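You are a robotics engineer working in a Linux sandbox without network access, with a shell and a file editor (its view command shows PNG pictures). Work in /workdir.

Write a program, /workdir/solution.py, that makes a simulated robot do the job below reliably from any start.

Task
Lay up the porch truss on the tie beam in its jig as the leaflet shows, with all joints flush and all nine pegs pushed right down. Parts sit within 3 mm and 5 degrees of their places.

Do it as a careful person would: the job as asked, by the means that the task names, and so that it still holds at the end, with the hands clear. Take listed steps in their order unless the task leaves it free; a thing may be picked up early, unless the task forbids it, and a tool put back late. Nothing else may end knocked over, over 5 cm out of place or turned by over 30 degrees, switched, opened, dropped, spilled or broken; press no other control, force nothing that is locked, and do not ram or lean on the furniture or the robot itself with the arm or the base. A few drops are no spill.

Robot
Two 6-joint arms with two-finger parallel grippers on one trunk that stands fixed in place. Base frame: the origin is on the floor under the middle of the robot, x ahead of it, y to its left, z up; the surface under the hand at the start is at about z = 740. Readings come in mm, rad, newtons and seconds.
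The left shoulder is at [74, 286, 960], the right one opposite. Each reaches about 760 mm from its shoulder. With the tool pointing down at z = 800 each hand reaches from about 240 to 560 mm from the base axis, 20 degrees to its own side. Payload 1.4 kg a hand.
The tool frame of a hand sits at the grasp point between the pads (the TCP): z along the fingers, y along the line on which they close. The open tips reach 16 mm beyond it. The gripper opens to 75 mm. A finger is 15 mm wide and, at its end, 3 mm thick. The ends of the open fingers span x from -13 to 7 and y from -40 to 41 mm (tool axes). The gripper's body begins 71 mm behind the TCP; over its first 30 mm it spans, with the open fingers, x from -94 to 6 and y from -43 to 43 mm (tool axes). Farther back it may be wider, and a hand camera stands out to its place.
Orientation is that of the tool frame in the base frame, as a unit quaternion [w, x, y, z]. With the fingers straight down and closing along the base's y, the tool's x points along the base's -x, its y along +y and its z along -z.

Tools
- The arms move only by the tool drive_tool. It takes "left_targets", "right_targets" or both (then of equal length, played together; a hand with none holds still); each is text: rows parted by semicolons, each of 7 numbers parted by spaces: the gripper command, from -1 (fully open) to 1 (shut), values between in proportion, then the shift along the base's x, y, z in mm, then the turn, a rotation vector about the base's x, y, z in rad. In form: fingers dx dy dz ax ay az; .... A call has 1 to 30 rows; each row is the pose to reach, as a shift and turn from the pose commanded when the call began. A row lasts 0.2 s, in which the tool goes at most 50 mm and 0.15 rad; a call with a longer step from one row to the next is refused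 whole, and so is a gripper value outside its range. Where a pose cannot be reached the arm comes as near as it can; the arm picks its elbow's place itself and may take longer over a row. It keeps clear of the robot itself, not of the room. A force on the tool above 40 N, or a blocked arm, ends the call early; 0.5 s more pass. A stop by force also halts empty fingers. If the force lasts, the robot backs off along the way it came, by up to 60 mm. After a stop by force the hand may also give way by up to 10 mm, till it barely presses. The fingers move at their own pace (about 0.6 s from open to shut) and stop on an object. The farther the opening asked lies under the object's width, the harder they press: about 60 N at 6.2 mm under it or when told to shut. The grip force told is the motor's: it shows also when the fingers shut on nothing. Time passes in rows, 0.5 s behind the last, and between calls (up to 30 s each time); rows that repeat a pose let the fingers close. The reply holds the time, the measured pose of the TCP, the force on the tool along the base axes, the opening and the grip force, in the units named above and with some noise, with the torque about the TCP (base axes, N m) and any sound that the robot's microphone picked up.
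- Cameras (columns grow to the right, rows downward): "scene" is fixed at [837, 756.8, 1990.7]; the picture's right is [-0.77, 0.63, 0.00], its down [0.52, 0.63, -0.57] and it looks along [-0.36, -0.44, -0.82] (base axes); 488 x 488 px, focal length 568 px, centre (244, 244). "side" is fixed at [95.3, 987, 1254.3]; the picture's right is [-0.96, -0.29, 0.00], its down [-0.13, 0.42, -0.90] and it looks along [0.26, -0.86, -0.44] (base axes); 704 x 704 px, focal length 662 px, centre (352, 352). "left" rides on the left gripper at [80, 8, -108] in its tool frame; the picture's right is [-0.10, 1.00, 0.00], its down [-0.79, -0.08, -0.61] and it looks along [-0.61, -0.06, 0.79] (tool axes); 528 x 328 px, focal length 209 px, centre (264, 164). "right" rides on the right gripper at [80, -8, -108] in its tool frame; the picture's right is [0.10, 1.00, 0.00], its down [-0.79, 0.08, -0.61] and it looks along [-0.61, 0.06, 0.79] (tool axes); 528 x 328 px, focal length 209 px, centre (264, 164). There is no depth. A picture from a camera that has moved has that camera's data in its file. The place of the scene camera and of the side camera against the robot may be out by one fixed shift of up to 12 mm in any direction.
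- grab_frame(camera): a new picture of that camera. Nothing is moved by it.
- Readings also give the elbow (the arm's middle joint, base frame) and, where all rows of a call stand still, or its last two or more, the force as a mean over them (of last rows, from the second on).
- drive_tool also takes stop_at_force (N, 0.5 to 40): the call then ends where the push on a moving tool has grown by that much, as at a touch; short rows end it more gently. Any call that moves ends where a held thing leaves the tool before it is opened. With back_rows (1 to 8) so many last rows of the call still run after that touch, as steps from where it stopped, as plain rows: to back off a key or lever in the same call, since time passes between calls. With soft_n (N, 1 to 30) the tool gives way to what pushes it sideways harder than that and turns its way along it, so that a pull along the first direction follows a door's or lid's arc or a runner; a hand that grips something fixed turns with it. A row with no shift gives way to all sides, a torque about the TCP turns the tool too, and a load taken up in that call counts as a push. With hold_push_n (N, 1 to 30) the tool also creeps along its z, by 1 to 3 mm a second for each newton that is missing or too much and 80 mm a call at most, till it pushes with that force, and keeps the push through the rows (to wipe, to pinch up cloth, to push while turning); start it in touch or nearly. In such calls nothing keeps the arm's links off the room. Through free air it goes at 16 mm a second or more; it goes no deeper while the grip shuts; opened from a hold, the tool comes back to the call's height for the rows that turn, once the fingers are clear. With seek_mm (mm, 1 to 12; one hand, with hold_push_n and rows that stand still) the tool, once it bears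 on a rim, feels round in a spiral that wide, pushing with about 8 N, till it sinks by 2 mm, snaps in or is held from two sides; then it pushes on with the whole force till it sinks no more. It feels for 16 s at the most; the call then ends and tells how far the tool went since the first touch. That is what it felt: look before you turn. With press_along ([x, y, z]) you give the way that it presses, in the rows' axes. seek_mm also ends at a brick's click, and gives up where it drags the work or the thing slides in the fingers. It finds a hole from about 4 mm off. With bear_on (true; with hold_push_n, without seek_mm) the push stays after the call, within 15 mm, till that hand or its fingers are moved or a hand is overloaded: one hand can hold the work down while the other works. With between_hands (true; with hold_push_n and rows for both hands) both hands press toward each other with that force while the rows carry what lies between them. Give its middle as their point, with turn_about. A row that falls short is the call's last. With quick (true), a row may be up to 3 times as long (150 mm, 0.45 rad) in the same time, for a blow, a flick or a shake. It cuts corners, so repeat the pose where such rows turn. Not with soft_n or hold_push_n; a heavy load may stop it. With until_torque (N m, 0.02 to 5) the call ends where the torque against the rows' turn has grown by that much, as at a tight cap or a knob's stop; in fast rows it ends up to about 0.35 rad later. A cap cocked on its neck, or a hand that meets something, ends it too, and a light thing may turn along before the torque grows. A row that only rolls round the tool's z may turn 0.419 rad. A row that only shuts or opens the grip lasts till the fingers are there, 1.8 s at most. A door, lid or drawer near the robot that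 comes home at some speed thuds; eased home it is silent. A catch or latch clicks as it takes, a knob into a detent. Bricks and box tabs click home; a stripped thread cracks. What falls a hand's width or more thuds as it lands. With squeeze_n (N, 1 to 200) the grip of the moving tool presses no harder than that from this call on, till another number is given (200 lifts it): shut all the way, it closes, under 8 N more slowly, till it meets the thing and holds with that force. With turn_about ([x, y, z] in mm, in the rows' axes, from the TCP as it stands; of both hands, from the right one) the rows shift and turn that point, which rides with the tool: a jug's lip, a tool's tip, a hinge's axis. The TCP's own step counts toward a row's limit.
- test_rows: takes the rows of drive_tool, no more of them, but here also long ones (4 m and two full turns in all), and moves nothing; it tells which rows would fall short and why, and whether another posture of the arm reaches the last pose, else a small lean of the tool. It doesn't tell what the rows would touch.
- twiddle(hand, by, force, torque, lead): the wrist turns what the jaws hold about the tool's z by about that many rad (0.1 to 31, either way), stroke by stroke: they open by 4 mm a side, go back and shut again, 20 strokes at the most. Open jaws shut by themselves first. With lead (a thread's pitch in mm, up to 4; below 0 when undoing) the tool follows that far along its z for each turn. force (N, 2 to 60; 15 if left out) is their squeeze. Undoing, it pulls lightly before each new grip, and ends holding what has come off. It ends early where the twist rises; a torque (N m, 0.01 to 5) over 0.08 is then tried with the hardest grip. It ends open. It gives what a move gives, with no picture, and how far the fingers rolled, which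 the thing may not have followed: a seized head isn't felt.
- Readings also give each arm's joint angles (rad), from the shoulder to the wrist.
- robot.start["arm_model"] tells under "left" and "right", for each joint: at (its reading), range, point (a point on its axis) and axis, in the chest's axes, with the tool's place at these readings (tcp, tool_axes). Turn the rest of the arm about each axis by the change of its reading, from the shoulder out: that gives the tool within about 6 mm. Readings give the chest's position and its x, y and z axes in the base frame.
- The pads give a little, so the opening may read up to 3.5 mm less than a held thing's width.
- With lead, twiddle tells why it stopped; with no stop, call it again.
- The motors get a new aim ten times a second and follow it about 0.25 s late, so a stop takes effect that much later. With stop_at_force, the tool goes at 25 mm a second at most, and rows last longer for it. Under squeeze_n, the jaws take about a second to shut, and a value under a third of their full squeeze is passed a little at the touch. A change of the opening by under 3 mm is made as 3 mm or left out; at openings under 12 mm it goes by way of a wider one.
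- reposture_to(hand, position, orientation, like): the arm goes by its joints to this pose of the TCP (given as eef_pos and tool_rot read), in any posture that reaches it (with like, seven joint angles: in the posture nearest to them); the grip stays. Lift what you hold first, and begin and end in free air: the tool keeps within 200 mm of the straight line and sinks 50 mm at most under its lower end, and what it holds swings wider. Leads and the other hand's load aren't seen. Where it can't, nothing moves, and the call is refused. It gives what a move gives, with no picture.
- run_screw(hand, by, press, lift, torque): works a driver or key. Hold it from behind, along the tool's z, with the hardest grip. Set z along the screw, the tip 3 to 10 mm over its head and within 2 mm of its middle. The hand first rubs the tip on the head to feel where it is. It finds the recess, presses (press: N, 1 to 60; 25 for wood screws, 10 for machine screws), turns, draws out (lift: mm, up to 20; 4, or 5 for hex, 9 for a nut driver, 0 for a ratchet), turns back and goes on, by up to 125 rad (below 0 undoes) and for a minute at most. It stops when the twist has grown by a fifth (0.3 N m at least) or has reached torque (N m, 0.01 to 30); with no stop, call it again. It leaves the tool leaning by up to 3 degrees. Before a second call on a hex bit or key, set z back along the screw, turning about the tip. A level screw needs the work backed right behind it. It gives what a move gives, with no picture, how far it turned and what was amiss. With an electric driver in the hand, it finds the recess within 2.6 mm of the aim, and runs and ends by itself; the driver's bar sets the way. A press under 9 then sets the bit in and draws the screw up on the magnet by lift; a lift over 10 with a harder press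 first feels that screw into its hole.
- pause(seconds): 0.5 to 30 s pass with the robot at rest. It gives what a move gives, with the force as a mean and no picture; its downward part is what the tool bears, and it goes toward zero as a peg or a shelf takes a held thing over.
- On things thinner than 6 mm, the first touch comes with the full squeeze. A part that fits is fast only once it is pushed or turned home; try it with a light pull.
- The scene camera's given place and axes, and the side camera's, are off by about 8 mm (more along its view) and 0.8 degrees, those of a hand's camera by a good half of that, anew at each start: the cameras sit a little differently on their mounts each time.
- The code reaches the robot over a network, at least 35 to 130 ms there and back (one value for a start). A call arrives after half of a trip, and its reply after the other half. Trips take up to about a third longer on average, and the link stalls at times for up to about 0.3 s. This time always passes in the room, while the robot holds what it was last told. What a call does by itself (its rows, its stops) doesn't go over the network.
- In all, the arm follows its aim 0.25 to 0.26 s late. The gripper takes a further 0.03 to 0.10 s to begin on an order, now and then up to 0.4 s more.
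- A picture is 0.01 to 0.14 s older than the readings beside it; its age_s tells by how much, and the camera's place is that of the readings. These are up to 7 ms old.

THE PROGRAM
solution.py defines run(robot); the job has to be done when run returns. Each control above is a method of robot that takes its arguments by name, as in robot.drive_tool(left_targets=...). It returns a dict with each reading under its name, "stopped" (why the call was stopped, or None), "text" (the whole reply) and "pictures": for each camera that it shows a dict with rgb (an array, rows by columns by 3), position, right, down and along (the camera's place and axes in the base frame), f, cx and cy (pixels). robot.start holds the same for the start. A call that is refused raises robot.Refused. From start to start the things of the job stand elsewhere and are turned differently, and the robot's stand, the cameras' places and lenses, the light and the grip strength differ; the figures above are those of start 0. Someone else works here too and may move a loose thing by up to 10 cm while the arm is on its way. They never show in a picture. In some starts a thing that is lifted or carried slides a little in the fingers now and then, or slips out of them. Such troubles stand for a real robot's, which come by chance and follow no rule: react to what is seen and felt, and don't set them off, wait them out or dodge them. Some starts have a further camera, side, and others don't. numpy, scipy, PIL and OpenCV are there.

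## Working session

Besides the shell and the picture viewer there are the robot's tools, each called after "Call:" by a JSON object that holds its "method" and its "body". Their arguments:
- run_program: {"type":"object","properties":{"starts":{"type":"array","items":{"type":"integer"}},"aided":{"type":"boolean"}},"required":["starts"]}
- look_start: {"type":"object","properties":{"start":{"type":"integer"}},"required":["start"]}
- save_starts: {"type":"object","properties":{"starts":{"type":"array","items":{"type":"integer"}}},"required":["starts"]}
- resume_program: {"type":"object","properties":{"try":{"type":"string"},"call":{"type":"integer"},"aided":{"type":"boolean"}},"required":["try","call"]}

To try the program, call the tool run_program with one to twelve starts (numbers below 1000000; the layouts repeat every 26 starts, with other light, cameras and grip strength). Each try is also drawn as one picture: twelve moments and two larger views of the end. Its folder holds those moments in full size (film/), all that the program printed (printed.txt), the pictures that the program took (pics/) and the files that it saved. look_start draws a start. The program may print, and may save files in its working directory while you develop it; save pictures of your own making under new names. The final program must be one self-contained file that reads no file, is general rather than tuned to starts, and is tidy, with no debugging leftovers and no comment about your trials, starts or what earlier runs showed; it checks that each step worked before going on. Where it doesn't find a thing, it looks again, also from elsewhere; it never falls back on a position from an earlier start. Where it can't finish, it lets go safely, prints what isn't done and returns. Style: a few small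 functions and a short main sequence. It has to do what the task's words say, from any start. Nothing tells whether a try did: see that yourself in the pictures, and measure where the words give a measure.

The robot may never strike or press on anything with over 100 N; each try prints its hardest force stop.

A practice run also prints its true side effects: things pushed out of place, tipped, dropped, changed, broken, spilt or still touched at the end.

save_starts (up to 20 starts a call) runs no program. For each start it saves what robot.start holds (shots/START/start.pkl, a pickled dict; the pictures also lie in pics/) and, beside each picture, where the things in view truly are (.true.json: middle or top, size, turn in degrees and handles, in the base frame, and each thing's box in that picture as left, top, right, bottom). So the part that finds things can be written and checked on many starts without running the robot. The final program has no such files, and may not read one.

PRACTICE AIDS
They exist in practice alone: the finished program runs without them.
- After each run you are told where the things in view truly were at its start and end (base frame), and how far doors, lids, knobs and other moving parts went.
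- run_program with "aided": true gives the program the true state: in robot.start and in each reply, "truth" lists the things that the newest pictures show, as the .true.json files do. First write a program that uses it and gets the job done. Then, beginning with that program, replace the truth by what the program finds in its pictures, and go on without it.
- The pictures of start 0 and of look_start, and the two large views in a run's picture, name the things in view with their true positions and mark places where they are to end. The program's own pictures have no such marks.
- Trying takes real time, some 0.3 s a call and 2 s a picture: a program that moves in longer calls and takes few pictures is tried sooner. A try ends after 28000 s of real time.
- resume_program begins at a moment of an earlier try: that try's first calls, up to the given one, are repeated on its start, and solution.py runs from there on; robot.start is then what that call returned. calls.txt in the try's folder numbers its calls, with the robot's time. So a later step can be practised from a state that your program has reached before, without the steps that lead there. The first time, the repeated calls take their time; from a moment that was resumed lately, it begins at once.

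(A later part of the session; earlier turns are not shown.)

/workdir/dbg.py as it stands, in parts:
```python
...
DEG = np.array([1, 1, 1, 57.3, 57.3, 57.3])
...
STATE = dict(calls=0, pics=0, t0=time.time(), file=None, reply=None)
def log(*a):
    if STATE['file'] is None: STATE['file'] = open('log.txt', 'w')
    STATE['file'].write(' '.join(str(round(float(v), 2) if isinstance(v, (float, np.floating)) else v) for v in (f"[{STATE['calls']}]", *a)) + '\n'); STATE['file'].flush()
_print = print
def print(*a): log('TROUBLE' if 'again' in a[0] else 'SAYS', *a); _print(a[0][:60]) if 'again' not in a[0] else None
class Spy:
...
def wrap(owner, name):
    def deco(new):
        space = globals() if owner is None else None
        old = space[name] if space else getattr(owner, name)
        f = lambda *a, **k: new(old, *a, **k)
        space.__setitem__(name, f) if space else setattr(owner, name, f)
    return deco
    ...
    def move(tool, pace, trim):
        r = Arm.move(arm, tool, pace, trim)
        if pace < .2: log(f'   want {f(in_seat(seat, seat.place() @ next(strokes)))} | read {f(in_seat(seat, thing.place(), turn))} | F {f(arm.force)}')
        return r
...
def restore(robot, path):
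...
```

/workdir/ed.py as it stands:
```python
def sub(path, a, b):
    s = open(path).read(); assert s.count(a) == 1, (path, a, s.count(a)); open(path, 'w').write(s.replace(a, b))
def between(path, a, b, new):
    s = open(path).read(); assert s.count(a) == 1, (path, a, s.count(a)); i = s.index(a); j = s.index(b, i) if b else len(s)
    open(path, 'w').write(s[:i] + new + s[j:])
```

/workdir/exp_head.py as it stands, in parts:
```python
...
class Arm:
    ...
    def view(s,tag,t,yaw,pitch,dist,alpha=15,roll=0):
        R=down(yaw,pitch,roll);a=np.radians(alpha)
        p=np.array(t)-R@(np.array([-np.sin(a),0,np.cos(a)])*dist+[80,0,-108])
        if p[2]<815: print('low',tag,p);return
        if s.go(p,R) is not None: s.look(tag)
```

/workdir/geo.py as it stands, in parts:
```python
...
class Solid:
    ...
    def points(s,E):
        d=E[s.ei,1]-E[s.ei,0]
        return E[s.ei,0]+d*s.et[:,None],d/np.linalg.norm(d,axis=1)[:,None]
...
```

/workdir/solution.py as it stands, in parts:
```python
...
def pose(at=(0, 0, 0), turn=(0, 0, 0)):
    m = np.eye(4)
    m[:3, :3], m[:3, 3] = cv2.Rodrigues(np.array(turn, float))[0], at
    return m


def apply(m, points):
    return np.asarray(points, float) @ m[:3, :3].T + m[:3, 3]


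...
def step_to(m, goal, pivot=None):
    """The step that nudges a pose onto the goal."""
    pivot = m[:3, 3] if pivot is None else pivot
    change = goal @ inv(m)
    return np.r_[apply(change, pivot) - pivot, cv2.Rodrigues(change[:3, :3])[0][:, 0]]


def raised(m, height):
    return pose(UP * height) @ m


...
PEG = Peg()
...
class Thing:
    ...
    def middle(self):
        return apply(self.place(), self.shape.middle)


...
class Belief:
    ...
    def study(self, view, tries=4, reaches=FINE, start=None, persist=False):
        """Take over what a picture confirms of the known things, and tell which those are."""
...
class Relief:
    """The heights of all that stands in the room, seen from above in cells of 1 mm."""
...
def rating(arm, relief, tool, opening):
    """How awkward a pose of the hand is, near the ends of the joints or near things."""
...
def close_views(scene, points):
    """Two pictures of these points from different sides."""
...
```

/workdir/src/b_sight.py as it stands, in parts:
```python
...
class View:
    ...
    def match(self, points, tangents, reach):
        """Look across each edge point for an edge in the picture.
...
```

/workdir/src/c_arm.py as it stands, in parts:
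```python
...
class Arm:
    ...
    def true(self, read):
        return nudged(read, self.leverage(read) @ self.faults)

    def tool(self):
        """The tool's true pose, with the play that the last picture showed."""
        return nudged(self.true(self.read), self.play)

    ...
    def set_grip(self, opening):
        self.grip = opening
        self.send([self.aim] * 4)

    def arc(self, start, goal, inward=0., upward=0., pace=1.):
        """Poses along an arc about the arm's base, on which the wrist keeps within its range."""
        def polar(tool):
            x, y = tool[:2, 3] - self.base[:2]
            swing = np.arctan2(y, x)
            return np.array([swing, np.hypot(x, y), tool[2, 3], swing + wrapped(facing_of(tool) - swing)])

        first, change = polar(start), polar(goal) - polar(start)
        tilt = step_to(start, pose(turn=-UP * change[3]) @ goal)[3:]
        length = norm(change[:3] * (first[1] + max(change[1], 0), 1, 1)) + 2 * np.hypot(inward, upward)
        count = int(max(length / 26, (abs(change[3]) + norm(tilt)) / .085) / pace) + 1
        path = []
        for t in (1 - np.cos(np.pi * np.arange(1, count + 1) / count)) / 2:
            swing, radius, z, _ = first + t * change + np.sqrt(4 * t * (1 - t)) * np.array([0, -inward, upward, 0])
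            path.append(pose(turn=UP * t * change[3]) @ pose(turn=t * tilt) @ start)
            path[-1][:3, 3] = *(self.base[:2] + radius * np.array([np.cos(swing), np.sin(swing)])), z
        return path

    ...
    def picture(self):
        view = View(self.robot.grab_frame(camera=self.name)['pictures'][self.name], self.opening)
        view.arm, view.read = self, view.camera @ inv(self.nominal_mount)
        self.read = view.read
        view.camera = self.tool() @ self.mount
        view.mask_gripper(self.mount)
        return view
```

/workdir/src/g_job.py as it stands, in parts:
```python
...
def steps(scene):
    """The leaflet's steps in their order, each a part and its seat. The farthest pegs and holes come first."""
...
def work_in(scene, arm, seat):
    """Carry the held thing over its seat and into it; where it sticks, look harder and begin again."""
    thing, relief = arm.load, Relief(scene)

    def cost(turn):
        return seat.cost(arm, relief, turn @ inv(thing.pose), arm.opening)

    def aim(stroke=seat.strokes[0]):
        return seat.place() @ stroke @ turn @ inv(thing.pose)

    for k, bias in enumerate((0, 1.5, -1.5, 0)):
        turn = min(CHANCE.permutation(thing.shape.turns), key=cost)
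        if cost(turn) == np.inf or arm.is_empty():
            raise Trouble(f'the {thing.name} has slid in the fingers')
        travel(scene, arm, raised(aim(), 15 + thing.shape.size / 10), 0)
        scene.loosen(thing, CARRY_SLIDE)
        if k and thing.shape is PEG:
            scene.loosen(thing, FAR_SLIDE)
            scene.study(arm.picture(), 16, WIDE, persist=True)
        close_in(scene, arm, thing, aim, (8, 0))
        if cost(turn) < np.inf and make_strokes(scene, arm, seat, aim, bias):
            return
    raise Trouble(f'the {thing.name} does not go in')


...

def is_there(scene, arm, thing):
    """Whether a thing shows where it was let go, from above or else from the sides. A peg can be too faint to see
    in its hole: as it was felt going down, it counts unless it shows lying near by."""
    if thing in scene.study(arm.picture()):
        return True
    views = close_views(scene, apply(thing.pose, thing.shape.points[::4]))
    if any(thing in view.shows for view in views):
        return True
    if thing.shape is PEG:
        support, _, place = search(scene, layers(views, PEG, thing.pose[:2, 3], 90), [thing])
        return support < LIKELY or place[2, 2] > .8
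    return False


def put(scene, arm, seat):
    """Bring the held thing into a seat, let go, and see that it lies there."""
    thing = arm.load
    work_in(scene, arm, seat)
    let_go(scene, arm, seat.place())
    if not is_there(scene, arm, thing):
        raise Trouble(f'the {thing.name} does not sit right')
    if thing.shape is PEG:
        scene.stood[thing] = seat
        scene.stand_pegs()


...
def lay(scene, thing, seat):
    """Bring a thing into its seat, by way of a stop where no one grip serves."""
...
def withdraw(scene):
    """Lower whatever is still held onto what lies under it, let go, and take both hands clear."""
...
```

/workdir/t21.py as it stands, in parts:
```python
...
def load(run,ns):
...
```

```bash
cd /workdir && grep -A3 "^RAFTER_STROKES" old/src_023/g_job.py old/src_024/g_job.py | cut -c1-200; cat > rs.py <<'E'
import re,sys,glob,numpy as np
np.set_printoptions(precision=1,suppress=True,linewidth=220)
rows=[]
for r in sys.argv[2:]:
  for f in sorted(glob.glob(f'runs/{r}_start*/log.txt')):
    cur=None;blk=[]
    for l in open(f):
        if '==' in l: cur=l.split('==')[1].strip()
        if 'want' in l:
            blk.append([float(x) for x in re.findall(r'-?\d+\.\d',l.split('want')[1])])
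        elif blk:
            if re.match(sys.argv[1],cur) and len(blk)>2: rows.append((f.split('/')[1],cur[:24],np.array(blk),'STUCK' in l))
            blk=[]
for n,c,b,s in rows:
    print(n[4:].ljust(9),c.ljust(25),'along',b[3:,6],'foot',b[2:,8],'apex',(b[2:,8]-300*np.radians(b[2:,10])).round(),'Fz',b[2:,14].round(),'STUCK'*s)
E
python rs.py 'left rafter' 024 026 | cut -c1-230
```

```text
old/src_023/g_job.py:RAFTER_STROKES = [(-10, -3, 35, .19, .047), (-10, -3, 28.5, .19, .047), (-10, 8, 28.5, .19, .047), (-10, 5, 21, .04, .047),
old/src_023/g_job.py-                  (-7, 0, 16, 0, .04), (10, 0, 14, 0, .04), (-7, 0, 8, 0, .03), (0, 0, -3, 0, 0)]
old/src_023/g_job.py-STRUT_STROKES = [(-9, -3, 39, .2, .17), (-9, -3, 33, .2, .17), (-9, 9, 33, .2, .17), (-9, 4, 24, .04, .11),
old/src_023/g_job.py-                 (-6, 0, 22, 0, .09), (4, 0, 21, 0, .08), (5, 0, 15.5, 0, .02), (3, 0, 8, 0, 0), (0, 0, -3, 0, 0)]
--
old/src_024/g_job.py:RAFTER_STROKES = [(-10, -3, 35, .19, .047), (-10, -3, 28.5, .19, .047), (-10, 8, 28.5, .19, .047), (-10, 5, 21, .04, .047),
old/src_024/g_job.py-                  (-7, 0, 16, 0, .04), (9, 0, 14, 0, .04), (-11, 0, 14, 0, .048), (6, 0, 7, 0, .02), (-9, 0, 7, 0, .03),
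old/src_024/g_job.py-                  (0, 0, -3, 0, 0)]
old/src_024/g_job.py-STRUT_STROKES = [(-9, -3, 39, .2, .17), (-9, -3, 33, .2, .17), (-9, 9, 33, .2, .17), (-9, 4, 24, .04, .11),
start52   left rafter left 38 0 0   along [-9.1  2.9 -3.6  1.7 -3.1 -1.6] foot [21.6 18.1 17.4  6.5 10.7  3.3  2. ] apex [ 5.  3. -1.  0. -1. -1. -2.] Fz [ 1.  1.  2.  0. -1.  0.  8.] 
start53   left rafter left 38 0 0   along [-9.   3.2 -3.2  1.4 -2.2 -1. ] foot [23.4 17.8 18.9  9.  11.   0.9  0.5] apex [ 8.  5.  1.  2.  0.  1. -1.] Fz [ 1.  0.  1.  0.  0. -1.  3.] 
start54   left rafter right 38 0 0  along [-7.7  4.9 -4.4  2.5 -4.   0.3] foot [21.3 16.5 16.  12.   8.1  6.1 -1.9] apex [8. 4. 2. 6. 1. 1. 0.] Fz [-0. -0.  2.  2.  3.  1.  6.] 
start56   left rafter left 38 0.3   along [-8.5  2.3 -2.5  1.1 -2.2 -1.6] foot [21.3 17.9 18.2  9.   9.8  3.2  0.2] apex [ 8.  4. -1.  5. -1.  3. -1.] Fz [-1.  0.  1. -0.  1. -2.  7.] 
start58   left rafter left 38 0 0   along [-9.7  2.8 -2.5  1.4 -2.2 -0.8] foot [21.1 17.1 16.7  5.7  9.3  1.7  0. ] apex [ 6.  5.  0.  2. -2.  1. -1.] Fz [-1.  1.  2. -1. -2.  2.  8.] 
start64   left rafter left 38 0 0   along [-10.    2.7  -2.6   1.2  -2.1  -0.7] foot [19.7 16.8 17.   5.4  9.1 -0.4 -0.4] apex [ 7.  4.  1.  2. -1.  2.  0.] Fz [ 2. -0.  0. -0.  2.  2.  7.] 
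start65   left rafter left 38 0 0   along [-9.   2.7 -3.   1.2 -2.5 -0.9] foot [21.1 18.3 19.7  8.5 10.7  1.6  1.1] apex [ 6.  4.  1.  4. -1.  1. -0.] Fz [-1.  0.  0. -0. -0. -2.  4.] 
start67   left rafter right 38 0 0  along [-9.3  4.3 -4.7  2.2 -4.  -1.4] foot [23.5 18.6 17.6 10.5  9.   5.1  1.9] apex [ 7.  2.  0.  2.  1. -0. -2.] Fz [ 0. -0.  1.  3.  1.  1.  8.] 
start69   left rafter left 38 0 0   along [-9.4  2.7 -3.   1.4 -2.5 -0.9] foot [21.4 18.5 18.8  7.7  9.1  1.5 -0.4] apex [ 7.  3. -1.  2. -2.  0.  0.] Fz [-1.  0.  2.  0. -1.  2.  7.] 
start71   left rafter left 38 0.15  along [-7.3  2.5 -2.3  1.4 -1.9 -1.1] foot [21.2 17.7 18.8  9.3 11.4  4.   1.4] apex [ 8.  5. -0.  4. -1.  0. -0.] Fz [-0. -1.  2. -0.  1. -3.  4.] 
start72   left rafter left 38 0.15  along [-9.6  3.3 -1.7  1.7 -0.9  0.2] foot [22.8 17.7 17.1  7.4  9.1  1.6 -0.2] apex [ 9.  3. -0.  2. -0.  0. -0.] Fz [ 5.  2.  2. -2.  3. -1.  6.] 
start73   left rafter left 38 0 0   along [-9.1  3.1 -2.7  1.2 -2.3 -1.1] foot [24.1 18.4 18.4  6.8 12.   2.   1. ] apex [10.  5.  0.  2. -1.  1. -1.] Fz [ 4.  2.  0. -2.  1.  1.  5.] 
start100  left rafter left 38 0.15  along [-9.9  2.6 -1.3  0.9 -1.6 -1.3] foot [20.3 17.3 16.4  9.3  9.7  2.9 -0.2] apex [ 7.  4. -1.  7. -1.  3. -0.] Fz [-2.  3.  3. -1.  4. -2.  7.] 
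start101  left rafter left 38 0.15  along [-7.3  2.8 -2.2  1.4 -1.9 -1. ] foot [20.6 17.3 19.1  8.1 10.6  2.3  1.1] apex [ 7.  3. -1.  4. -3. -0. -2.] Fz [ 1.  3.  1. -1.  1. -1.  9.] 
start102  left rafter left 38 0.15  along [-7.6  2.9 -2.8  1.3 -2.2 -0.9] foot [22.  17.8 19.2  9.2 11.5  2.6  0.6] apex [ 8.  4.  1.  3. -1.  2. -0.] Fz [-2. -1.  2. -1.  0. -0.  3.] 
start103  left rafter left 38 0 0   along [-8.5  2.8 -3.1  1.  -2.8 -1.5] foot [21.7 18.  19.2  7.6 11.3  2.7  0.7] apex [ 6.  4. -0.  2. -1. -1. -1.] Fz [-1.  0.  1.  0. -2.  1.  5.] 
start85   left rafter left 38 0.15  along [-8.8  2.2 -3.1  1.2 -2.7 -2. ] foot [21.6 17.8 17.9  9.  11.   3.2  0.9] apex [ 7.  3.  0.  3. -1.  0. -1.] Fz [-2.  1.  1. -0.  1. -2.  6.] 
start86   left rafter left 38 0 0   along [-10.5   3.2  -2.4   1.5  -1.6  -0.1] foot [23.3 17.9 16.7  5.3  8.8  2.3  0. ] apex [ 9.  2. -1.  1. -2. -1. -2.] Fz [ 8.  1.  3. -0.  2.  3.  9.] 
start87   left rafter left 38 0 0   along [-8.8  2.7 -2.6  1.2 -2.1 -1. ] foot [21.  16.9 18.   6.  10.3  2.3  0.2] apex [ 9.  3.  0.  3. -1.  0. -1.] Fz [ 0.  2.  1. -0.  0. -0. 10.] 
start88   left rafter left 38 0.15  along [-10.    2.8  -2.7   1.4  -2.   -1.1] foot [23.9 19.3 18.6  8.5 10.9  2.3  1.1] apex [ 9.  3. -1.  3. -1.  0. -1.] Fz [ 2.  1.  0. -2.  2. -1.  6.] 
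start89   left rafter right 38 0 0  along [-8.7  4.2 -5.   2.8 -4.3  0.6] foot [20.  17.3 16.8 11.8 10.1  5.   0.4] apex [ 6.  3.  2.  2.  1. -0. -1.] Fz [-1.  2.  0.  1.  2. -0.  6.] 
start92   left rafter left 38 0.15  along [-10.4  -3.4  -5.1  -3.9  -5.1  -4.5] foot [21.8 17.6 21.9 12.9 16.   9.9  9.2] apex [ 6.  1. -3.  4.  0.  5.  3.] Fz [ 4.  7.  8. 12. 16. 18. 28.] STUCK
start92   left rafter left 38 0.15  along [-10.6  -1.6  -3.1  -1.7  -3.1  -3.4] foot [20.5 17.8 20.9 12.1 15.1  8.9  7.2] apex [ 6.  3. -2.  6.  2.  7.  4.] Fz [ 0.  3.  9.  9. 14. 17. 28.] STUCK
start92   left rafter left 38 0.15  along [-9.7 -7.9 -9.7 -8.2 -9.6] foot [19.4 17.1 25.  16.4 19.6 12.7] apex [ 5.  2. -6.  1. -3.  2.] Fz [ 4. 11. 16. 14. 22. 21.] STUCK
start92   left rafter left 38 0.15  along [-8.6  2.  -1.8  1.9 -1.4 -0.6] foot [20.  17.2 17.5  7.   7.6  2.2  0.8] apex [ 6.  3. -1.  3. -2. -0. -1.] Fz [ 1.  6.  7. -0.  1. -2. 12.] 
start94   left rafter left 38 0 0   along [-9.   3.  -2.1  1.9 -1.6 -0.6] foot [21.1 18.2 16.9  8.2  8.3  2.1  0. ] apex [ 7.  4. -1.  3. -4.  1. -1.] Fz [ 1.  1.  2. -0.  1. -1.  9.] 
start96   left rafter left 38 0 0   along [-10.6   2.2  -5.1   0.9  -4.2  -2.3] foot [22.4 18.5 18.5  8.5  9.6  2.9  1. ] apex [ 8.  3.  0.  1. -1. -1. -1.] Fz [2. 0. 1. 0. 0. 0. 8.] 
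```

```bash
cd /workdir && python rs.py '(left|right) rafter' 023 021 | cut -c1-230; python rs.py 'right rafter' 024 026 | cut -c1-230
```

```text
start35   left rafter left 38 0 0   along [-10.3   3.    0.3   0.9] foot [21.9 17.6 18.9  7.2 -1.3] apex [ 8.  2. -2.  6.  0.] Fz [ 2.  0.  1. 10.  5.] 
start35   right rafter right 38 0   along [-7.7  2.6 -2.1 -0.8] foot [20.7 16.  18.   5.3 -0.2] apex [ 8.  4.  0.  1. -1.] Fz [-1. -0.  2. -0.  5.] 
start48   left rafter left 38 0.15  along [-9.1  0.4 -2.9 -3. ] foot [21.6 18.4 19.4  6.8  1.3] apex [ 7.  5. -2.  1. -2.] Fz [-2.  3.  2. -3. 10.] 
start48   right rafter right 38 0   along [-8.9  2.9 -2.9 -0.9] foot [19.4 17.2 19.1  6.8 -0.6] apex [ 6.  1. -1.  1. -2.] Fz [-2. -1.  1.  1.  6.] 
start49   left rafter left 38 0.15  along [-7.1  2.4 -1.3 -0.8] foot [20.5 16.3 18.8  2.4  0.4] apex [ 6.  3. -4. -1. -3.] Fz [ 2.  4.  2. -2.  6.] 
start49   right rafter right 38 0   along [-9.6  3.1 -2.5 -1.1] foot [20.  17.4 19.   5.9  0.3] apex [ 4.  3. -1. -1. -2.] Fz [-1. -0.  1.  0.  7.] 
start60   left rafter left 38 0 0   along [-9.3  3.2  1.4  2.7] foot [21.8 16.7 18.3  5.9  3.2] apex [ 9.  3. -1.  6.  6.] Fz [ 4.  1.  2. 10. 17.] STUCK
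start60   left rafter left 38 0 0   along [-9.8  2.9  1.9  2.6] foot [21.5 17.4 17.7  5.8  3.9] apex [ 8.  3. -1.  6.  7.] Fz [ 4.  2.  2. 12. 17.] STUCK
start60   left rafter left 38 0 0   along [-9.2  3.   2.   2.3] foot [22.7 17.7 17.7  7.1  3.1] apex [10.  5. -0.  7.  6.] Fz [ 2.  2.  0.  6. 19.] STUCK
start60   left rafter left 38 0 0   along [-8.7  0.1 -0.7 -0.5] foot [21.9 17.8 20.1  8.6  6.7] apex [ 9.  4. -2.  7.  5.] Fz [ 6.  5.  5. 11. 22.] STUCK
start60   left rafter left 38 0 0   along [-10.1   3.3   1.5   2.7] foot [22.5 19.  18.7  6.4  4.2] apex [ 9.  4. -1.  7.  7.] Fz [ 4.  4.  3. 12. 19.] STUCK
start60   left rafter left 38 0 0   along [-9.8  2.6 -1.1  0. ] foot [20.3 18.1 19.2  2.8  0.8] apex [ 7.  2. -2. -0. -1.] Fz [4. 4. 4. 3. 8.] 
start60   right rafter right 38 0   along [-10.3   1.1  -3.6  -2.3] foot [20.5 18.9 19.9  5.2  2.5] apex [ 6.  3. -1. -1. -1.] Fz [-1.  5.  2. -0. 10.] 
start33   left rafter left 38 0.15  along [-9.5  3.  -1.6 -1.2] foot [20.8 17.4 17.7  2.7  1.1] apex [ 7.  4. -1. -1. -2.] Fz [-1. -0.  2. -0.  8.] 
start33   right rafter right 38 0.  along [-8.2  2.2 -2.  -1.3] foot [20.  16.8 18.2  3.5 -0.6] apex [ 6.  2. -2. -1. -1.] Fz [-1.  0.  2. -1.  6.] 
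start36   left rafter left 38 0.15  along [-9.7  2.8 -1.2 -0.5] foot [24.9 19.6 18.8  4.5  1.8] apex [ 9.  3. -1.  0. -1.] Fz [ 4.  3.  3. -2.  7.] 
start36   right rafter right 38 0.  along [-6.9  1.8 -1.6 -0. ] foot [21.3 16.2 18.4  5.6 -0.5] apex [ 7.  5. -0.  1. -2.] Fz [-1. -1.  1. -2.  2.] 
start37   left rafter right 38 0 0  along [-9.1  4.5 -3.4 -0.6] foot [21.1 18.9 17.1  8.   2.8] apex [ 5.  4.  1. -1. -1.] Fz [-2.  2.  2.  2.  5.] 
start37   right rafter right 38 0   along [-8.4  2.4 -3.9 -2.3] foot [21.5 18.3 20.2  6.3  2.2] apex [ 8.  4. -0. -1. -2.] Fz [-1.  1.  0.  0.  6.] 
start39   left rafter left 38 0 0   along [-10.4   3.   -1.7  -0.7] foot [22.2 18.1 18.7  2.7 -0.6] apex [ 8.  3. -0.  1. -1.] Fz [ 1. -0.  1. -2.  4.] 
start39   right rafter right 38 0   along [-8.7  3.3 -2.  -0.2] foot [21.3 17.  18.7  4.7 -0.1] apex [ 7.  3. -0. -1. -2.] Fz [-2. -1.  2.  2.  7.] 
start42   left rafter left 38 0 0   along [-8.5  2.8 -2.  -1.1] foot [22.2 18.7 18.8  5.8  1.7] apex [ 6.  4. -2. -2. -1.] Fz [ 2.  2.  2. -2.  7.] 
start42   right rafter right 38 0   along [-8.5  3.5 -2.1 -0.9] foot [21.4 17.6 19.1  6.9  1. ] apex [ 7.  3. -2.  0. -2.] Fz [ 0.  2.  1. -0.  6.] 
start44   left rafter left 38 0 0   along [-10.8   2.7  -3.4  -2.5] foot [22.5 19.5 18.8  4.8  2.2] apex [ 7.  2. -1. -1. -1.] Fz [2. 2. 2. 1. 8.] 
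start44   right rafter right 38 0.  along [-9.2  2.3 -0.9 -0.5] foot [21.7 17.4 19.7  4.1 -0.2] apex [ 7.  3. -2.  1. -1.] Fz [-0.  0. -0. -1.  6.] 
start52   right rafter right 38 0   along [-8.2  2.9 -2.4  2.4 -2.2 -0.8] foot [20.9 16.4 17.9  7.4  9.3  1.1 -0.2] apex [ 7.  4.  0.  2. -1. -0. -2.] Fz [-2. -0.  1.  1.  2. -0.  6.] 
start53   right rafter right 38 0   along [-8.2  3.7 -2.2  2.5 -1.5  0.3] foot [20.6 15.9 18.   8.   8.8  1.9 -0.2] apex [ 8.  5.  1.  3.  1.  1. -1.] Fz [-1. -0. -1.  1.  1.  0.  3.] 
start54   right rafter right 38 0   along [-8.6  3.6 -4.   2.  -3.2 -1.2] foot [21.5 16.9 18.6 10.8  9.1  3.8  1.1] apex [ 7.  3. -0.  3. -1. -1. -3.] Fz [-0.  0.  3.  1. -0.  1.  8.] 
start56   right rafter right 38 0   along [-8.4  2.6 -4.7  1.5 -3.5 -1.5] foot [20.7 17.1 17.4  8.3 10.2  2.1  0.4] apex [ 7.  4.  0.  1. -1.  0. -2.] Fz [-1.  1.  1.  0. -1. -0.  5.] 
start58   right rafter right 38 0   along [-8.7  3.7 -2.9  2.1 -2.6 -1. ] foot [21.3 17.6 16.9  7.7 10.1  1.5  0. ] apex [ 6.  3. -0.  1. -1. -1. -1.] Fz [-0.  0.  1.  0.  0.  0.  4.] 
start64   right rafter right 38 0   along [-7.6  3.8 -2.4  1.7 -1.9 -0.4] foot [20.6 16.5 17.8  8.1  9.5  1.5 -1.8] apex [ 7.  3.  1.  3.  1.  2. -1.] Fz [-1. -1. -0.  1. -1.  0.  6.] 
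start65   right rafter right 38 0   along [-8.5  3.7 -3.3  1.8 -2.6 -1. ] foot [20.9 16.6 16.7  8.9  9.7  1.4 -0.4] apex [ 7.  4.  1.  3. -0. -0. -1.] Fz [-1. -0.  1.  1. -1. -1.  4.] 
start67   right rafter right 38 0   along [-8.4  3.6 -4.   1.8 -3.  -1. ] foot [21.6 17.3 18.5  9.2 10.1  4.2  0.4] apex [ 6.  3.  0.  2. -1. -1. -2.] Fz [-0.  0.  0. -0. -0. -0.  8.] 
start69   right rafter right 38 0   along [-6.8  3.6 -2.3  2.8 -2.3 -0.5] foot [21.2 16.9 18.4  8.9 10.3  3.6  1.1] apex [ 8.  4.  0.  2. -1. -1. -3.] Fz [ 0.  2.  2. -0. -1. -1.  6.] 
start71   right rafter right 38 0   along [-7.3  3.5 -2.9  1.8 -2.8 -0.7] foot [20.3 16.8 18.2  8.1  9.4  1.8  0.4] apex [ 7.  3. -0.  2. -1. -0. -2.] Fz [-1. -0.  1.  0.  0. -1.  6.] 
start72   right rafter right 38 0   along [-8.8  0.5 -4.7  0.2 -4.2 -2.3] foot [22.4 19.3 19.9 10.  12.5  3.5  1.8] apex [ 6.  4. -1.  0. -2. -1. -1.] Fz [0. 2. 1. 0. 2. 0. 9.] 
start73   right rafter right 38 0   along [-9.9  2.6 -2.3  2.2 -2.4 -0.4] foot [19.5 17.4 16.9  5.8  8.2  0.2 -1.3] apex [ 6.  2. -1.  1. -2. -1. -1.] Fz [ 0. -0. -0. -1.  1.  0.  8.] 
start100  right rafter right 38 0   along [-9.1  3.2 -2.6  2.3 -2.2 -0.6] foot [18.8 16.1 16.1  7.9  8.4  2.2 -1.6] apex [ 6.  3. -0.  2. -1.  0. -2.] Fz [-0.  1.  2.  1. -0. -1.  8.] 
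start101  right rafter right 38 0   along [-7.9  3.1 -4.   1.5 -3.9 -1.9] foot [22.1 16.4 18.3  9.4  9.5  3.4  0.5] apex [ 8.  4. -0.  3. -0.  0. -2.] Fz [-0.  1.  0.  0. -0. -1.  6.] 
start102  right rafter right 38 0   along [-8.4  3.7 -3.2  2.5 -2.8 -0.5] foot [20.4 16.5 17.8  8.9  9.2  3.7 -1.2] apex [ 7.  3.  1.  3. -0.  1. -2.] Fz [-0. -1.  2.  3.  1. -1.  6.] 
start103  right rafter right 38 0   along [-6.5  3.7 -2.6  2.4 -2.4 -0.5] foot [22.  16.7 20.   9.1 10.   2.7  0.5] apex [ 6.  2. -0.  1. -2. -1. -2.] Fz [-1. -1.  0.  0.  1.  0.  3.] 
start85   right rafter right 38 0.  along [-7.9  3.5 -1.7  2.3 -1.5 -0.5] foot [21.3 16.3 16.3  7.7  9.8  2.7 -0.5] apex [ 7.  3.  0.  4. -1. -0. -2.] Fz [-2. -1. -1.  1. -1. -1.  6.] 
start86   right rafter right 38 0   along [-7.1  2.7 -3.   2.  -2.9 -1. ] foot [18.6 15.4 17.7  7.6  8.1  1.4 -0.4] apex [ 7.  3. -0.  2. -1. -1. -2.] Fz [ 0. -0.  0.  0. -0. -1.  4.] 
start87   right rafter right 38 0   along [-10.3   0.9  -4.9  -0.1  -4.7  -2.9] foot [22.2 21.  21.   9.8 11.1  5.6  3.6] apex [ 8.  3. -0.  1. -1. -1. -1.] Fz [ 3.  2.  1. -1.  0.  2. 10.] 
start88   right rafter right 38 0.  along [-7.1  5.6  0.3  1.  -2.  -1.2] foot [21.1 16.6 18.  11.6 15.3  4.5  4. ] apex [9. 6. 4. 9. 4. 4. 2.] Fz [-2. -1.  1.  3.  7.  1.  9.] STUCK
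start88   right rafter right 38 0.  along [-7.7  1.8 -3.6  1.3 -2.9 -1.3] foot [22.4 16.6 19.1  8.6 11.5  3.9 -0.7] apex [ 9.  6.  1.  3.  1.  2. -1.] Fz [-1. -1. -0. -2. -0. -2.  5.] 
start89   right rafter right 38 0   along [-10.    1.6  -5.4   0.4  -5.1  -3.2] foot [20.8 20.  19.5  8.8 10.3  4.1  3.3] apex [ 7.  5.  2.  1.  0.  0. -0.] Fz [ 0.  2.  1. -0.  0. -0.  8.] 
start92   right rafter right 38 0   along [-8.3  3.3 -2.   2.3 -1.8 -0.5] foot [18.7 14.7 16.1  4.4  6.4  0.1 -2. ] apex [ 5.  3. -1.  0. -4. -3. -3.] Fz [ 0. -0.  1. -1. -0. -0.  5.] 
start94   right rafter right 38 0   along [-8.6  3.1 -3.   2.5 -2.4 -0.5] foot [18.7 16.3 16.4  7.9  8.3  0.8 -0.7] apex [ 7.  3. -1.  0. -2.  0. -2.] Fz [-0.  2.  1.  2.  0.  0.  7.] 
start96   right rafter right 38 0.  along [-8.   2.3 -2.2  1.8 -2.4 -0.8] foot [20.1 18.2 19.2  9.4  9.2  3.7 -1.7] apex [ 5.  5.  1.  4. -1.  2. -1.] Fz [-2. -1.  1. -2.  1. -2.  3.] 
```

```bash
cd /workdir && cat x6.py; echo ------; cat x5.py; echo ------; cat ed.py; for s in 102 103 92 96; do grep -B14 -A1 "looked again" runs/026_start$s/log.txt | grep -v want | cut -c1-170; echo; done
```

```text
# practice: imitate drops (fingers opened on the way) and slides (thing taken elsewhere than believed)
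RNG = np.random.default_rng(int(time.time() * 1e3) % 2 ** 32); DONE = set()
P_DROP, P_SLIDE = dict(peg=.2, cleat=0, other=0), dict(peg=.3, cleat=.4, other=.3)
P_DROP = dict(peg=.2, cleat=.25, other=.25)
kind = lambda thing: thing.name if thing.name in P_DROP else 'other'
@wrap(None, 'take')
def _(old, scene, thing, grip):
    STATE['drop'] = None; r = RNG.random()
    if thing in DONE: return old(scene, thing, grip)
    DONE.add(thing)
    if r < P_DROP[kind(thing)]:
        old(scene, thing, grip); STATE['drop'] = RNG.random() * 1.3 - .3
    elif r > 1 - P_SLIDE[kind(thing)]:
        depth = (thing.shape.high[2] - apply(grip.tool, (0, 0, 15))[2]); good = grip.tool
        off = pose((0, 0, 7 - depth)) if RNG.random() < .5 else pose(turn=(0, RNG.choice((-.2, .2)), 0))
        if rating(grip.arm, Relief(scene, [thing]), thing.pose @ good @ off, grip.width + 14) > 3: return old(scene, thing, grip)
        grip.tool = good @ off; old(scene, thing, grip); log('MIMIC slide', step_to(thing.pose, off @ thing.pose, np.zeros(3)) * DEG)
        grip.arm.move(raised(grip.arm.tool(), 9), .3, 0); STATE['held'] = thing.pose = off @ thing.pose
    else: old(scene, thing, grip)
@wrap(Arm, 'follow')
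def _(old, arm, path, trim=1.):
    d = STATE.get('drop')
    if d is None or not arm.load or (d > 0 and pace_lift(path)): return old(arm, path, trim)
    STATE['drop'] = None; k = max(1, int(len(path) * (d if d > 0 else RNG.uniform(.2, 1))))
    old(arm, path[:k], trim); log('MIMIC drop', arm.load.name, arm.load.middle().round())
    arm.grip = arm.opening + 8; old(arm, (path[k:] + [path[-1]] * 3)[:3], 0); arm.set_grip(0)
    return 'mimic: it left the fingers'
def pace_lift(path): return norm(path[0][:2, 3] - path[-1][:2, 3]) < 8
------
def experiment(robot):
    scene = restore(robot, '/workdir/runs/018_start0/ck_7.pkl')
    build(scene); log('ALL DONE'); print('ALL DONE')
------
def sub(path, a, b):
    s = open(path).read(); assert s.count(a) == 1, (path, a, s.count(a)); open(path, 'w').write(s.replace(a, b))
def between(path, a, b, new):
    s = open(path).read(); assert s.count(a) == 1, (path, a, s.count(a)); i = s.index(a); j = s.index(b, i) if b else len(s)
    open(path, 'w').write(s[:i] + new + s[j:])
[360] closed 10.3
[368]   off [1.83 0.66 0.2  0.07 0.29 0.01] s 0.72 slid [-0.96 -0.09  0.98 -0.3  -0.24  0.07] pic 119
[374] SITS True 0.72 [-0.66  0.23 -0.56  0.08 -0.08  0.  ]
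[374] CHECKPOINT 10 988
[374] == peg right 12 0.3 0 True [ 496.88 -149.48  749.  ]
[381]   off [-0.95 -0.28 -0.31 -0.16  0.18  0.08] s 0.58 pic 123
[382] closed 10.6
[390]   off [-0.38  0.46  1.5   0.16 -0.1   0.27] s 0.69 slid [-0.06  0.14 -0.66 -0.14 -0.2   0.04] pic 126
[401] SITS True 0.8 [ 0.02  0.38 -0.24 -0.    0.    0.  ] looked again
[401] CHECKPOINT 11 1048

[338] closed 10.5
[346]   off [-0.66 -0.5   1.21 -0.03  0.08 -0.1 ] s None slid [ 0.35  0.16 -0.09 -0.03 -0.38 -0.01] pic 112
[352] SITS True 0.54 [ 0.64 -0.34 -0.05  0.04  0.08 -0.  ]
[352] CHECKPOINT 11 931
[352] == peg right 12 0 0 True [281.12 -57.33 749.  ]
[358]   off [-1.18 -0.16 -1.15  0.14  0.35 -0.03] s 0.63 pic 116
[359] closed 10.5
[366]   off [0.01 0.26 0.14 0.08 0.1  0.03] s None slid [0. 0. 0. 0. 0. 0.] pic 119
[379] SITS True 0.91 [-0.09  0.39 -0.14 -0.1   0.06  0.  ] looked again
[379] CHECKPOINT 12 990

[476] closed 10.6
[483]   off [ 2.54  0.59  1.12  0.61 -0.16  0.35] s 0.69 slid [-0.31 -0.33 -0.76 -0.35  0.2   0.14] pic 147
[489] SITS True 0.7 [ 0.54 -0.51 -0.56  0.09  0.03 -0.  ]
[489] CHECKPOINT 11 1286
[489] == peg right 12 0 0 True [288.2   43.51 749.  ]
[497]   off [ 1.96  0.25 -0.93  0.11 -0.41 -0.44] s None pic 151
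[498] closed 10.6
[506]   off [ 0.69 -0.95 -2.27 -0.35 -0.33  0.55] s 0.74 slid [-0.13  0.04 -0.54 -0.1   0.33  0.02] pic 154
[520] SITS True 0.8 [ 0.23  0.17 -0.6   0.04  0.05  0.01] looked again
[520] CHECKPOINT 12 1347

[437] closed 10.5
[445]   off [-0.41 -0.58 -0.98 -0.14 -0.06  0.13] s 0.78 slid [-0.9   0.17  0.62  0.12 -0.18 -0.  ] pic 138
[451] SITS True 0.8 [ 0.18 -0.3  -0.36  0.03  0.1  -0.  ]
[451] CHECKPOINT 12 1156
[451] == peg right 12 0.3 0 True [350.15 119.43 749.  ]
[457]   off [ 1.37 -0.01  1.73 -0.22 -0.25  0.  ] s 0.69 pic 142
[458] closed 10.5
[465]   off [ 0.72  0.83  2.61  0.14 -0.22  0.02] s None slid [-0.55 -0.28 -0.26  0.02  1.24  0.01] pic 145
[479] SITS True 0.66 [ 0.01 -0.19 -0.55  0.04 -0.01 -0.  ] looked again
[479] CHECKPOINT 13 1220
```

```bash
cd /workdir && cat dbgtools.py | head -60; ls runs | tail -20; grep -h "CHECKPOINT 7 " runs/026_start*/log.txt; python - <<'E'
import json,glob
f=glob.glob('shots/0/pics/*scene.true.json')[0]
d=json.load(open(f)); 
for t in (d if isinstance(d,list) else d.get('things',d)): print(str(t)[:230])
E
```

```text
def truth_places(truth):
    "poses of the parts from a truth list (dev only)"
    out={}
    sel=lambda n:[t for t in truth if n in t['name']]
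    def P(t):
        m=pose(t['centre'],UP*np.radians(t['yaw']));return m
    fr=dict(post=pose((119,0,15)))
    for m,s in((1,'L'),(-1,'R')):
        x,y=on_rafter((-52+343.8)/2,0);fr['rafter'+s]=pose((x,y*m,15),UP*m*np.pi*.75)
        t=(-15+.5+178/R2+19)/2;fr['strut'+s]=pose((52+t/R2,m*t/R2,15),UP*m*np.pi/4)
    for t in sel('post'): out['post']=P(t)@inv(fr['post'])
    for k in('rafter','strut'):
        for t,s in zip(sel(k),'LR'): out[k+s]=P(t)@inv(fr[k+s])
    for i,t in enumerate(sel('cleat')): out['cleat%d'%i]=P(t)@pose((0,-6,-15),UP*np.pi/2)
    pg=sel('peg')
    if len(pg)==9: c=np.mean([t['centre'] for t in pg],0);out['rack']=pose((c[0],c[1],740),UP*np.radians(pg[0]['yaw']))
    return out
def overlay(view,camera,places,z=2,only=None):
    im=cv2.resize((255*(np.clip(view.image,0,255)/255)**.48).astype('u1'),None,fx=z,fy=z,interpolation=cv2.INTER_CUBIC)
    for t,(p,tg) in visible_edges(view,camera,only or list(places),places).items():
        seen=inv(camera)@places[t];d,w,_=view.match(apply(seen,p),tg@seen[:3,:3].T,2)
        for q,dd,ww in zip(view.project(apply(seen,p)),d,w):
            cv2.circle(im,tuple(((q*z-.5)*16).astype(int)),7*z,(0,200,0) if ww>0 and abs(dd)<.8 else (255,0,255),-1,cv2.LINE_AA,4)
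    return Image.fromarray(im)
024_start69
024_start71
024_start72
024_start73
025_start0
025_start1
025_start2
025_start3
026_start100
026_start101
026_start102
026_start103
026_start85
026_start86
026_start87
026_start88
026_start89
026_start92
026_start94
026_start96
[270] CHECKPOINT 7 792
[313] CHECKPOINT 7 878
[309] CHECKPOINT 7 874
[266] CHECKPOINT 7 768
[280] CHECKPOINT 7 837
[308] CHECKPOINT 7 834
[279] CHECKPOINT 7 845
[298] CHECKPOINT 7 843
[330] CHECKPOINT 7 926
[379] CHECKPOINT 7 1068
[315] CHECKPOINT 7 911
[269] CHECKPOINT 7 806
{'name': 'wide king post', 'centre': [384.0, 485.0, 755.0], 'size': [330.0, 54.0, 30.0], 'yaw': 13.0, 'tilt': 0, 'foot_top_z': [740.0, 770.0], 'box': [278, 315, 373, 433]}
{'name': 'long rafter', 'centre': [419.0, 242.0, 755.0], 'size': [396.0, 38.0, 30.0], 'yaw': 135.0, 'tilt': 0, 'foot_top_z': [740.0, 770.0], 'box': [164, 291, 329, 325]}
{'name': 'long rafter', 'centre': [416.0, -165.0, 755.0], 'size': [396.0, 38.0, 30.0], 'yaw': -135.0, 'tilt': 0, 'foot_top_z': [740.0, 770.0], 'box': [131, 149, 174, 264]}
{'name': 'red strut', 'centre': [249.0, -359.0, 755.0], 'size': [159.0, 30.0, 30.0], 'yaw': 2.0, 'tilt': 0, 'foot_top_z': [740.0, 770.0], 'box': [139, 125, 188, 154]}
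{'name': 'red strut', 'centre': [274.0, -534.0, 755.0], 'size': [159.0, 30.0, 30.0], 'yaw': 18.0, 'tilt': 0, 'foot_top_z': [740.0, 770.0], 'box': [105, 92, 140, 128]}
{'name': 'dovetailed cleat', 'centre': [434.0, 322.0, 755.0], 'size': [42.0, 37.0, 30.0], 'yaw': -106.0, 'tilt': 0, 'foot_top_z': [740.0, 770.0], 'box': [254, 323, 272, 344]}
{'name': 'dovetailed cleat', 'centre': [524.0, 271.0, 755.0], 'size': [42.0, 37.0, 30.0], 'yaw': -56.0, 'tilt': 0, 'foot_top_z': [740.0, 770.0], 'box': [211, 330, 229, 352]}
{'name': 'short peg', 'centre': [476.0, -278.0, 775.0], 'size': [12.0, 12.0, 55.0], 'yaw': -109.0, 'tilt': 0, 'foot_top_z': [748.0, 803.0], 'box': [108, 178, 114, 189]}
{'name': 'short peg', 'centre': [465.0, -312.0, 775.0], 'size': [12.0, 12.0, 55.0], 'yaw': -109.0, 'tilt': 0, 'foot_top_z': [748.0, 803.0], 'box': [105, 169, 112, 179]}
{'name': 'short peg', 'centre': [453.0, -346.0, 775.0], 'size': [12.0, 12.0, 55.0], 'yaw': -109.0, 'tilt': 0, 'foot_top_z': [748.0, 803.0], 'box': [102, 160, 109, 170]}
{'name': 'short peg', 'centre': [510.0, -289.0, 775.0], 'size': [12.0, 12.0, 55.0], 'yaw': -109.0, 'tilt': 0, 'foot_top_z': [748.0, 803.0], 'box': [95, 182, 102, 192]}
{'name': 'short peg', 'centre': [499.0, -324.0, 775.0], 'size': [12.0, 12.0, 55.0], 'yaw': -109.0, 'tilt': 0, 'foot_top_z': [748.0, 803.0], 'box': [92, 172, 99, 182]}
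{'name': 'short peg', 'centre': [487.0, -358.0, 775.0], 'size': [12.0, 12.0, 55.0], 'yaw': -109.0, 'tilt': 0, 'foot_top_z': [748.0, 803.0], 'box': [90, 164, 96, 173]}
{'name': 'short peg', 'centre': [544.0, -301.0, 775.0], 'size': [12.0, 12.0, 55.0], 'yaw': -109.0, 'tilt': 0, 'foot_top_z': [748.0, 803.0], 'box': [82, 185, 89, 196]}
{'name': 'short peg', 'centre': [533.0, -335.0, 775.0], 'size': [12.0, 12.0, 55.0], 'yaw': -109.0, 'tilt': 0, 'foot_top_z': [748.0, 803.0], 'box': [79, 176, 86, 186]}
{'name': 'short peg', 'centre': [521.0, -369.0, 775.0], 'size': [12.0, 12.0, 55.0], 'yaw': -109.0, 'tilt': 0, 'foot_top_z': [748.0, 803.0], 'box': [77, 167, 84, 177]}
```

```bash
cd /workdir && python - <<'E'
from ed import *
between('src/g_job.py','def is_there(','def put(','''def is_felt(arm, width):
    """Whether the fingers, gone down again nearly to where they let go, shut on a thing of this width."""
    opening, above = arm.grip, arm.tool()
    arm.move(raised(above, -40), .3, 0)
    felt = arm.shuts_on(width)
    arm.set_grip(opening)
    arm.move(above, .5, 0)
    return felt


def is_there(scene, arm, thing):
    """Whether a thing shows where it was let go, from above or else from the sides. A peg is felt for instead."""
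    if thing in scene.study(arm.picture()):
        return True
    if thing.shape is PEG:
        return is_felt(arm, 12)
    return any(thing in view.shows for view in close_views(scene, apply(thing.pose, thing.shape.points[::4])))


''')
sub('src/g_job.py','''    arm.set_grip(0)
    if abs(arm.opening - grip.width + 1) > 4:
''','''    if not arm.shuts_on(grip.width):
''')
sub('src/c_arm.py','''    def arc(self''','''    def shuts_on(self, width):
        self.set_grip(0)
        return abs(self.opening + 1 - width) < 4

    def arc(self''')
sub('src/g_job.py','(0, 1.5, -1.5, 0)','(0, 3, -1.5, 1.5)')
E
cat > x7.py <<'E'
# practice (resumed, aided): pegs are tipped and dropped on their way, or pivoted in the fingers
RNG = np.random.default_rng(SEED); DONE = set()
def loose_pegs(): return [(t['centre'], t['yaw'], t['tilt']) for t in STATE.get('truth', []) if 'peg' in t['name'] and (t['tilt'] or not 774 < t['centre'][2] < 778)]
@wrap(None, 'find_again')
def _(old, scene, thing):
    try: old(scene, thing); log('FOUND', thing.middle().round(), thing.pose[:3, 2].round(2))
    finally: log('TRUE', loose_pegs())
@wrap(None, 'take')
def _(old, scene, thing, grip):
    STATE['drop'] = None
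    if thing in DONE: return old(scene, thing, grip)
    DONE.add(thing); mode = MODES[(len(DONE) - 1) % len(MODES)]
    if mode == 'pivot':
        off = pose((0, 0, 8)) @ pose(turn=(0, RNG.choice((-.24, .24)), 0)) @ pose((0, 0, -8)); good = grip.tool
        if rating(grip.arm, Relief(scene, [thing]), thing.pose @ good @ off, grip.width + 14) > 3: return old(scene, thing, grip)
        grip.tool = good @ off; old(scene, thing, grip); log('MIMIC slide', step_to(thing.pose, off @ thing.pose, np.zeros(3)) * DEG)
        grip.arm.move(raised(grip.arm.tool(), 45), .3, 0); STATE['held'] = thing.pose = off @ thing.pose
    else:
        old(scene, thing, grip)
        if mode != 'none': STATE['drop'] = (RNG.uniform(.05, .95), .25 * (mode == 'tip'))
@wrap(Arm, 'follow')
def _(old, arm, path, trim=1.):
    d = STATE.get('drop')
    if d is None or not arm.load or norm(path[0][:2, 3] - path[-1][:2, 3]) < 8: return old(arm, path, trim)
    STATE['drop'] = None; k = max(1, int(len(path) * d[0]))
    old(arm, path[:k], trim); log('MIMIC drop', arm.load.name, arm.load.middle().round())
    if d[1]: arm.move(arm.tool() @ pose(turn=(d[1], 0, 0)))
    arm.set_grip(arm.opening + 10); arm.set_grip(0)
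    return 'mimic: it left the fingers'
def experiment(robot):
    scene = restore(robot, CK)
    for thing, seat in steps(scene):
        try: lay(scene, thing, seat)
        except Failure as f: log('FAILURE', f); withdraw(scene)
    log('ALL DONE', loose_pegs()); _print('ALL DONE')
E
cat > b7.sh <<'E'
#!/bin/bash
# b7.sh try seed modes
cd /workdir; (cat src/[a-z]_*.py dbg.py; echo "CK='/workdir/runs/$1/ck_7.pkl'; SEED=$2; MODES='$3'.split()"; cat x7.py) > solution.py; python -m py_compile solution.py; grep "CHECKPOINT 7 " runs/$1/log.txt
E
chmod +x b7.sh; ./b7.sh 026_start86 1 "tip pivot"; head -3 runs/026_start86/calls.txt | cut -c1-150; sed -n 277,282p runs/026_start86/calls.txt | cut -c1-100
```

```text
[308] CHECKPOINT 7 834
1 1.6 s drive_tool
2 1.7 s grab_frame
3 3.5 s drive_tool
277 498.4 s grab_frame
278 499.4 s drive_tool
279 499.4 s grab_frame
280 500.8 s drive_tool
281 502.4 s drive_tool
282 503.8 s drive_tool
```

Call:
{"method": "resume_program", "body": {"try": "026_start86", "call": 308, "aided": true}}

```text
start 86: the program ran to its end; ended at 8845 s after 2186 calls; force stops 0; side effects: none; picture: runs/027_start86/film.png
truly, at the start (base frame, mm): wide king post middle [394.0, 426.0, 755.0], turned 3.0 degrees; long rafter middle [491.0, 159.0, 755.0], turned 123.0 degrees; long rafter middle [467.0, -248.0, 755.0], turned -134.0 degrees; red strut middle [328.0, -532.0, 755.0], turned 110.0 degrees; red strut middle [584.0, -596.0, 755.0], turned 110.0 degrees; dovetailed cleat middle [500.0, 282.0, 755.0], turned -80.0 degrees; dovetailed cleat middle [545.0, 180.0, 755.0], turned -62.0 degrees; short peg middle [467.0, -348.0, 775.0], turned -54.0 degrees; short peg middle [488.0, -377.0, 775.0], turned -54.0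 degrees; short peg middle [509.0, -406.0, 775.0], turned -54.0 degrees; short peg middle [496.0, -327.0, 775.0], turned -54.0 degrees; short peg middle [517.0, -356.0, 775.0], turned -54.0 degrees; short peg middle [538.0, -385.0, 775.0], turned -54.0 degrees; short peg middle [526.0, -306.0, 775.0], turned -54.0 degrees; short peg middle [547.0, -335.0, 775.0], turned -54.0 degrees; short peg middle [568.0, -364.0, 775.0], turned -54.0 degrees
truly, at the end (base frame, mm): wide king post middle [404.0, -60.0, 764.0], turned 0.0 degrees; long rafter middle [388.0, 67.0, 764.0], turned 135.0 degrees; long rafter middle [387.0, -188.0, 764.0], turned -135.0 degrees; red strut middle [383.0, -14.0, 764.0], turned 45.0 degrees; red strut middle [382.0, -106.0, 764.0], turned -45.0 degrees; dovetailed cleat middle [398.0, 94.0, 764.0], turned -44.0 degrees; dovetailed cleat middle [397.0, -215.0, 764.0], turned -133.0 degrees; short peg middle [285.0, -278.0, 785.0], turned 24.0 degrees; short peg middle [425.0, -149.0, 776.0], turned -101.0 degrees; short peg middle [258.0, -24.0, 775.0], turned -8.0 degrees; short peg middle [571.0, -195.0, 746.0], turned -64.0 degrees; short peg middle [351.0, -74.0, 776.0], turned 43.0 degrees; short peg middle [614.0, -309.0, 746.0], turned -44.0 degrees; short peg middle [351.0, -46.0, 777.0], turned -136.0 degrees; short peg middle [426.0, 29.0, 776.0], turned 15.0 degrees; short peg middle [285.0, 170.0, 777.0], turned 79.0 degrees
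ALL DONE
```

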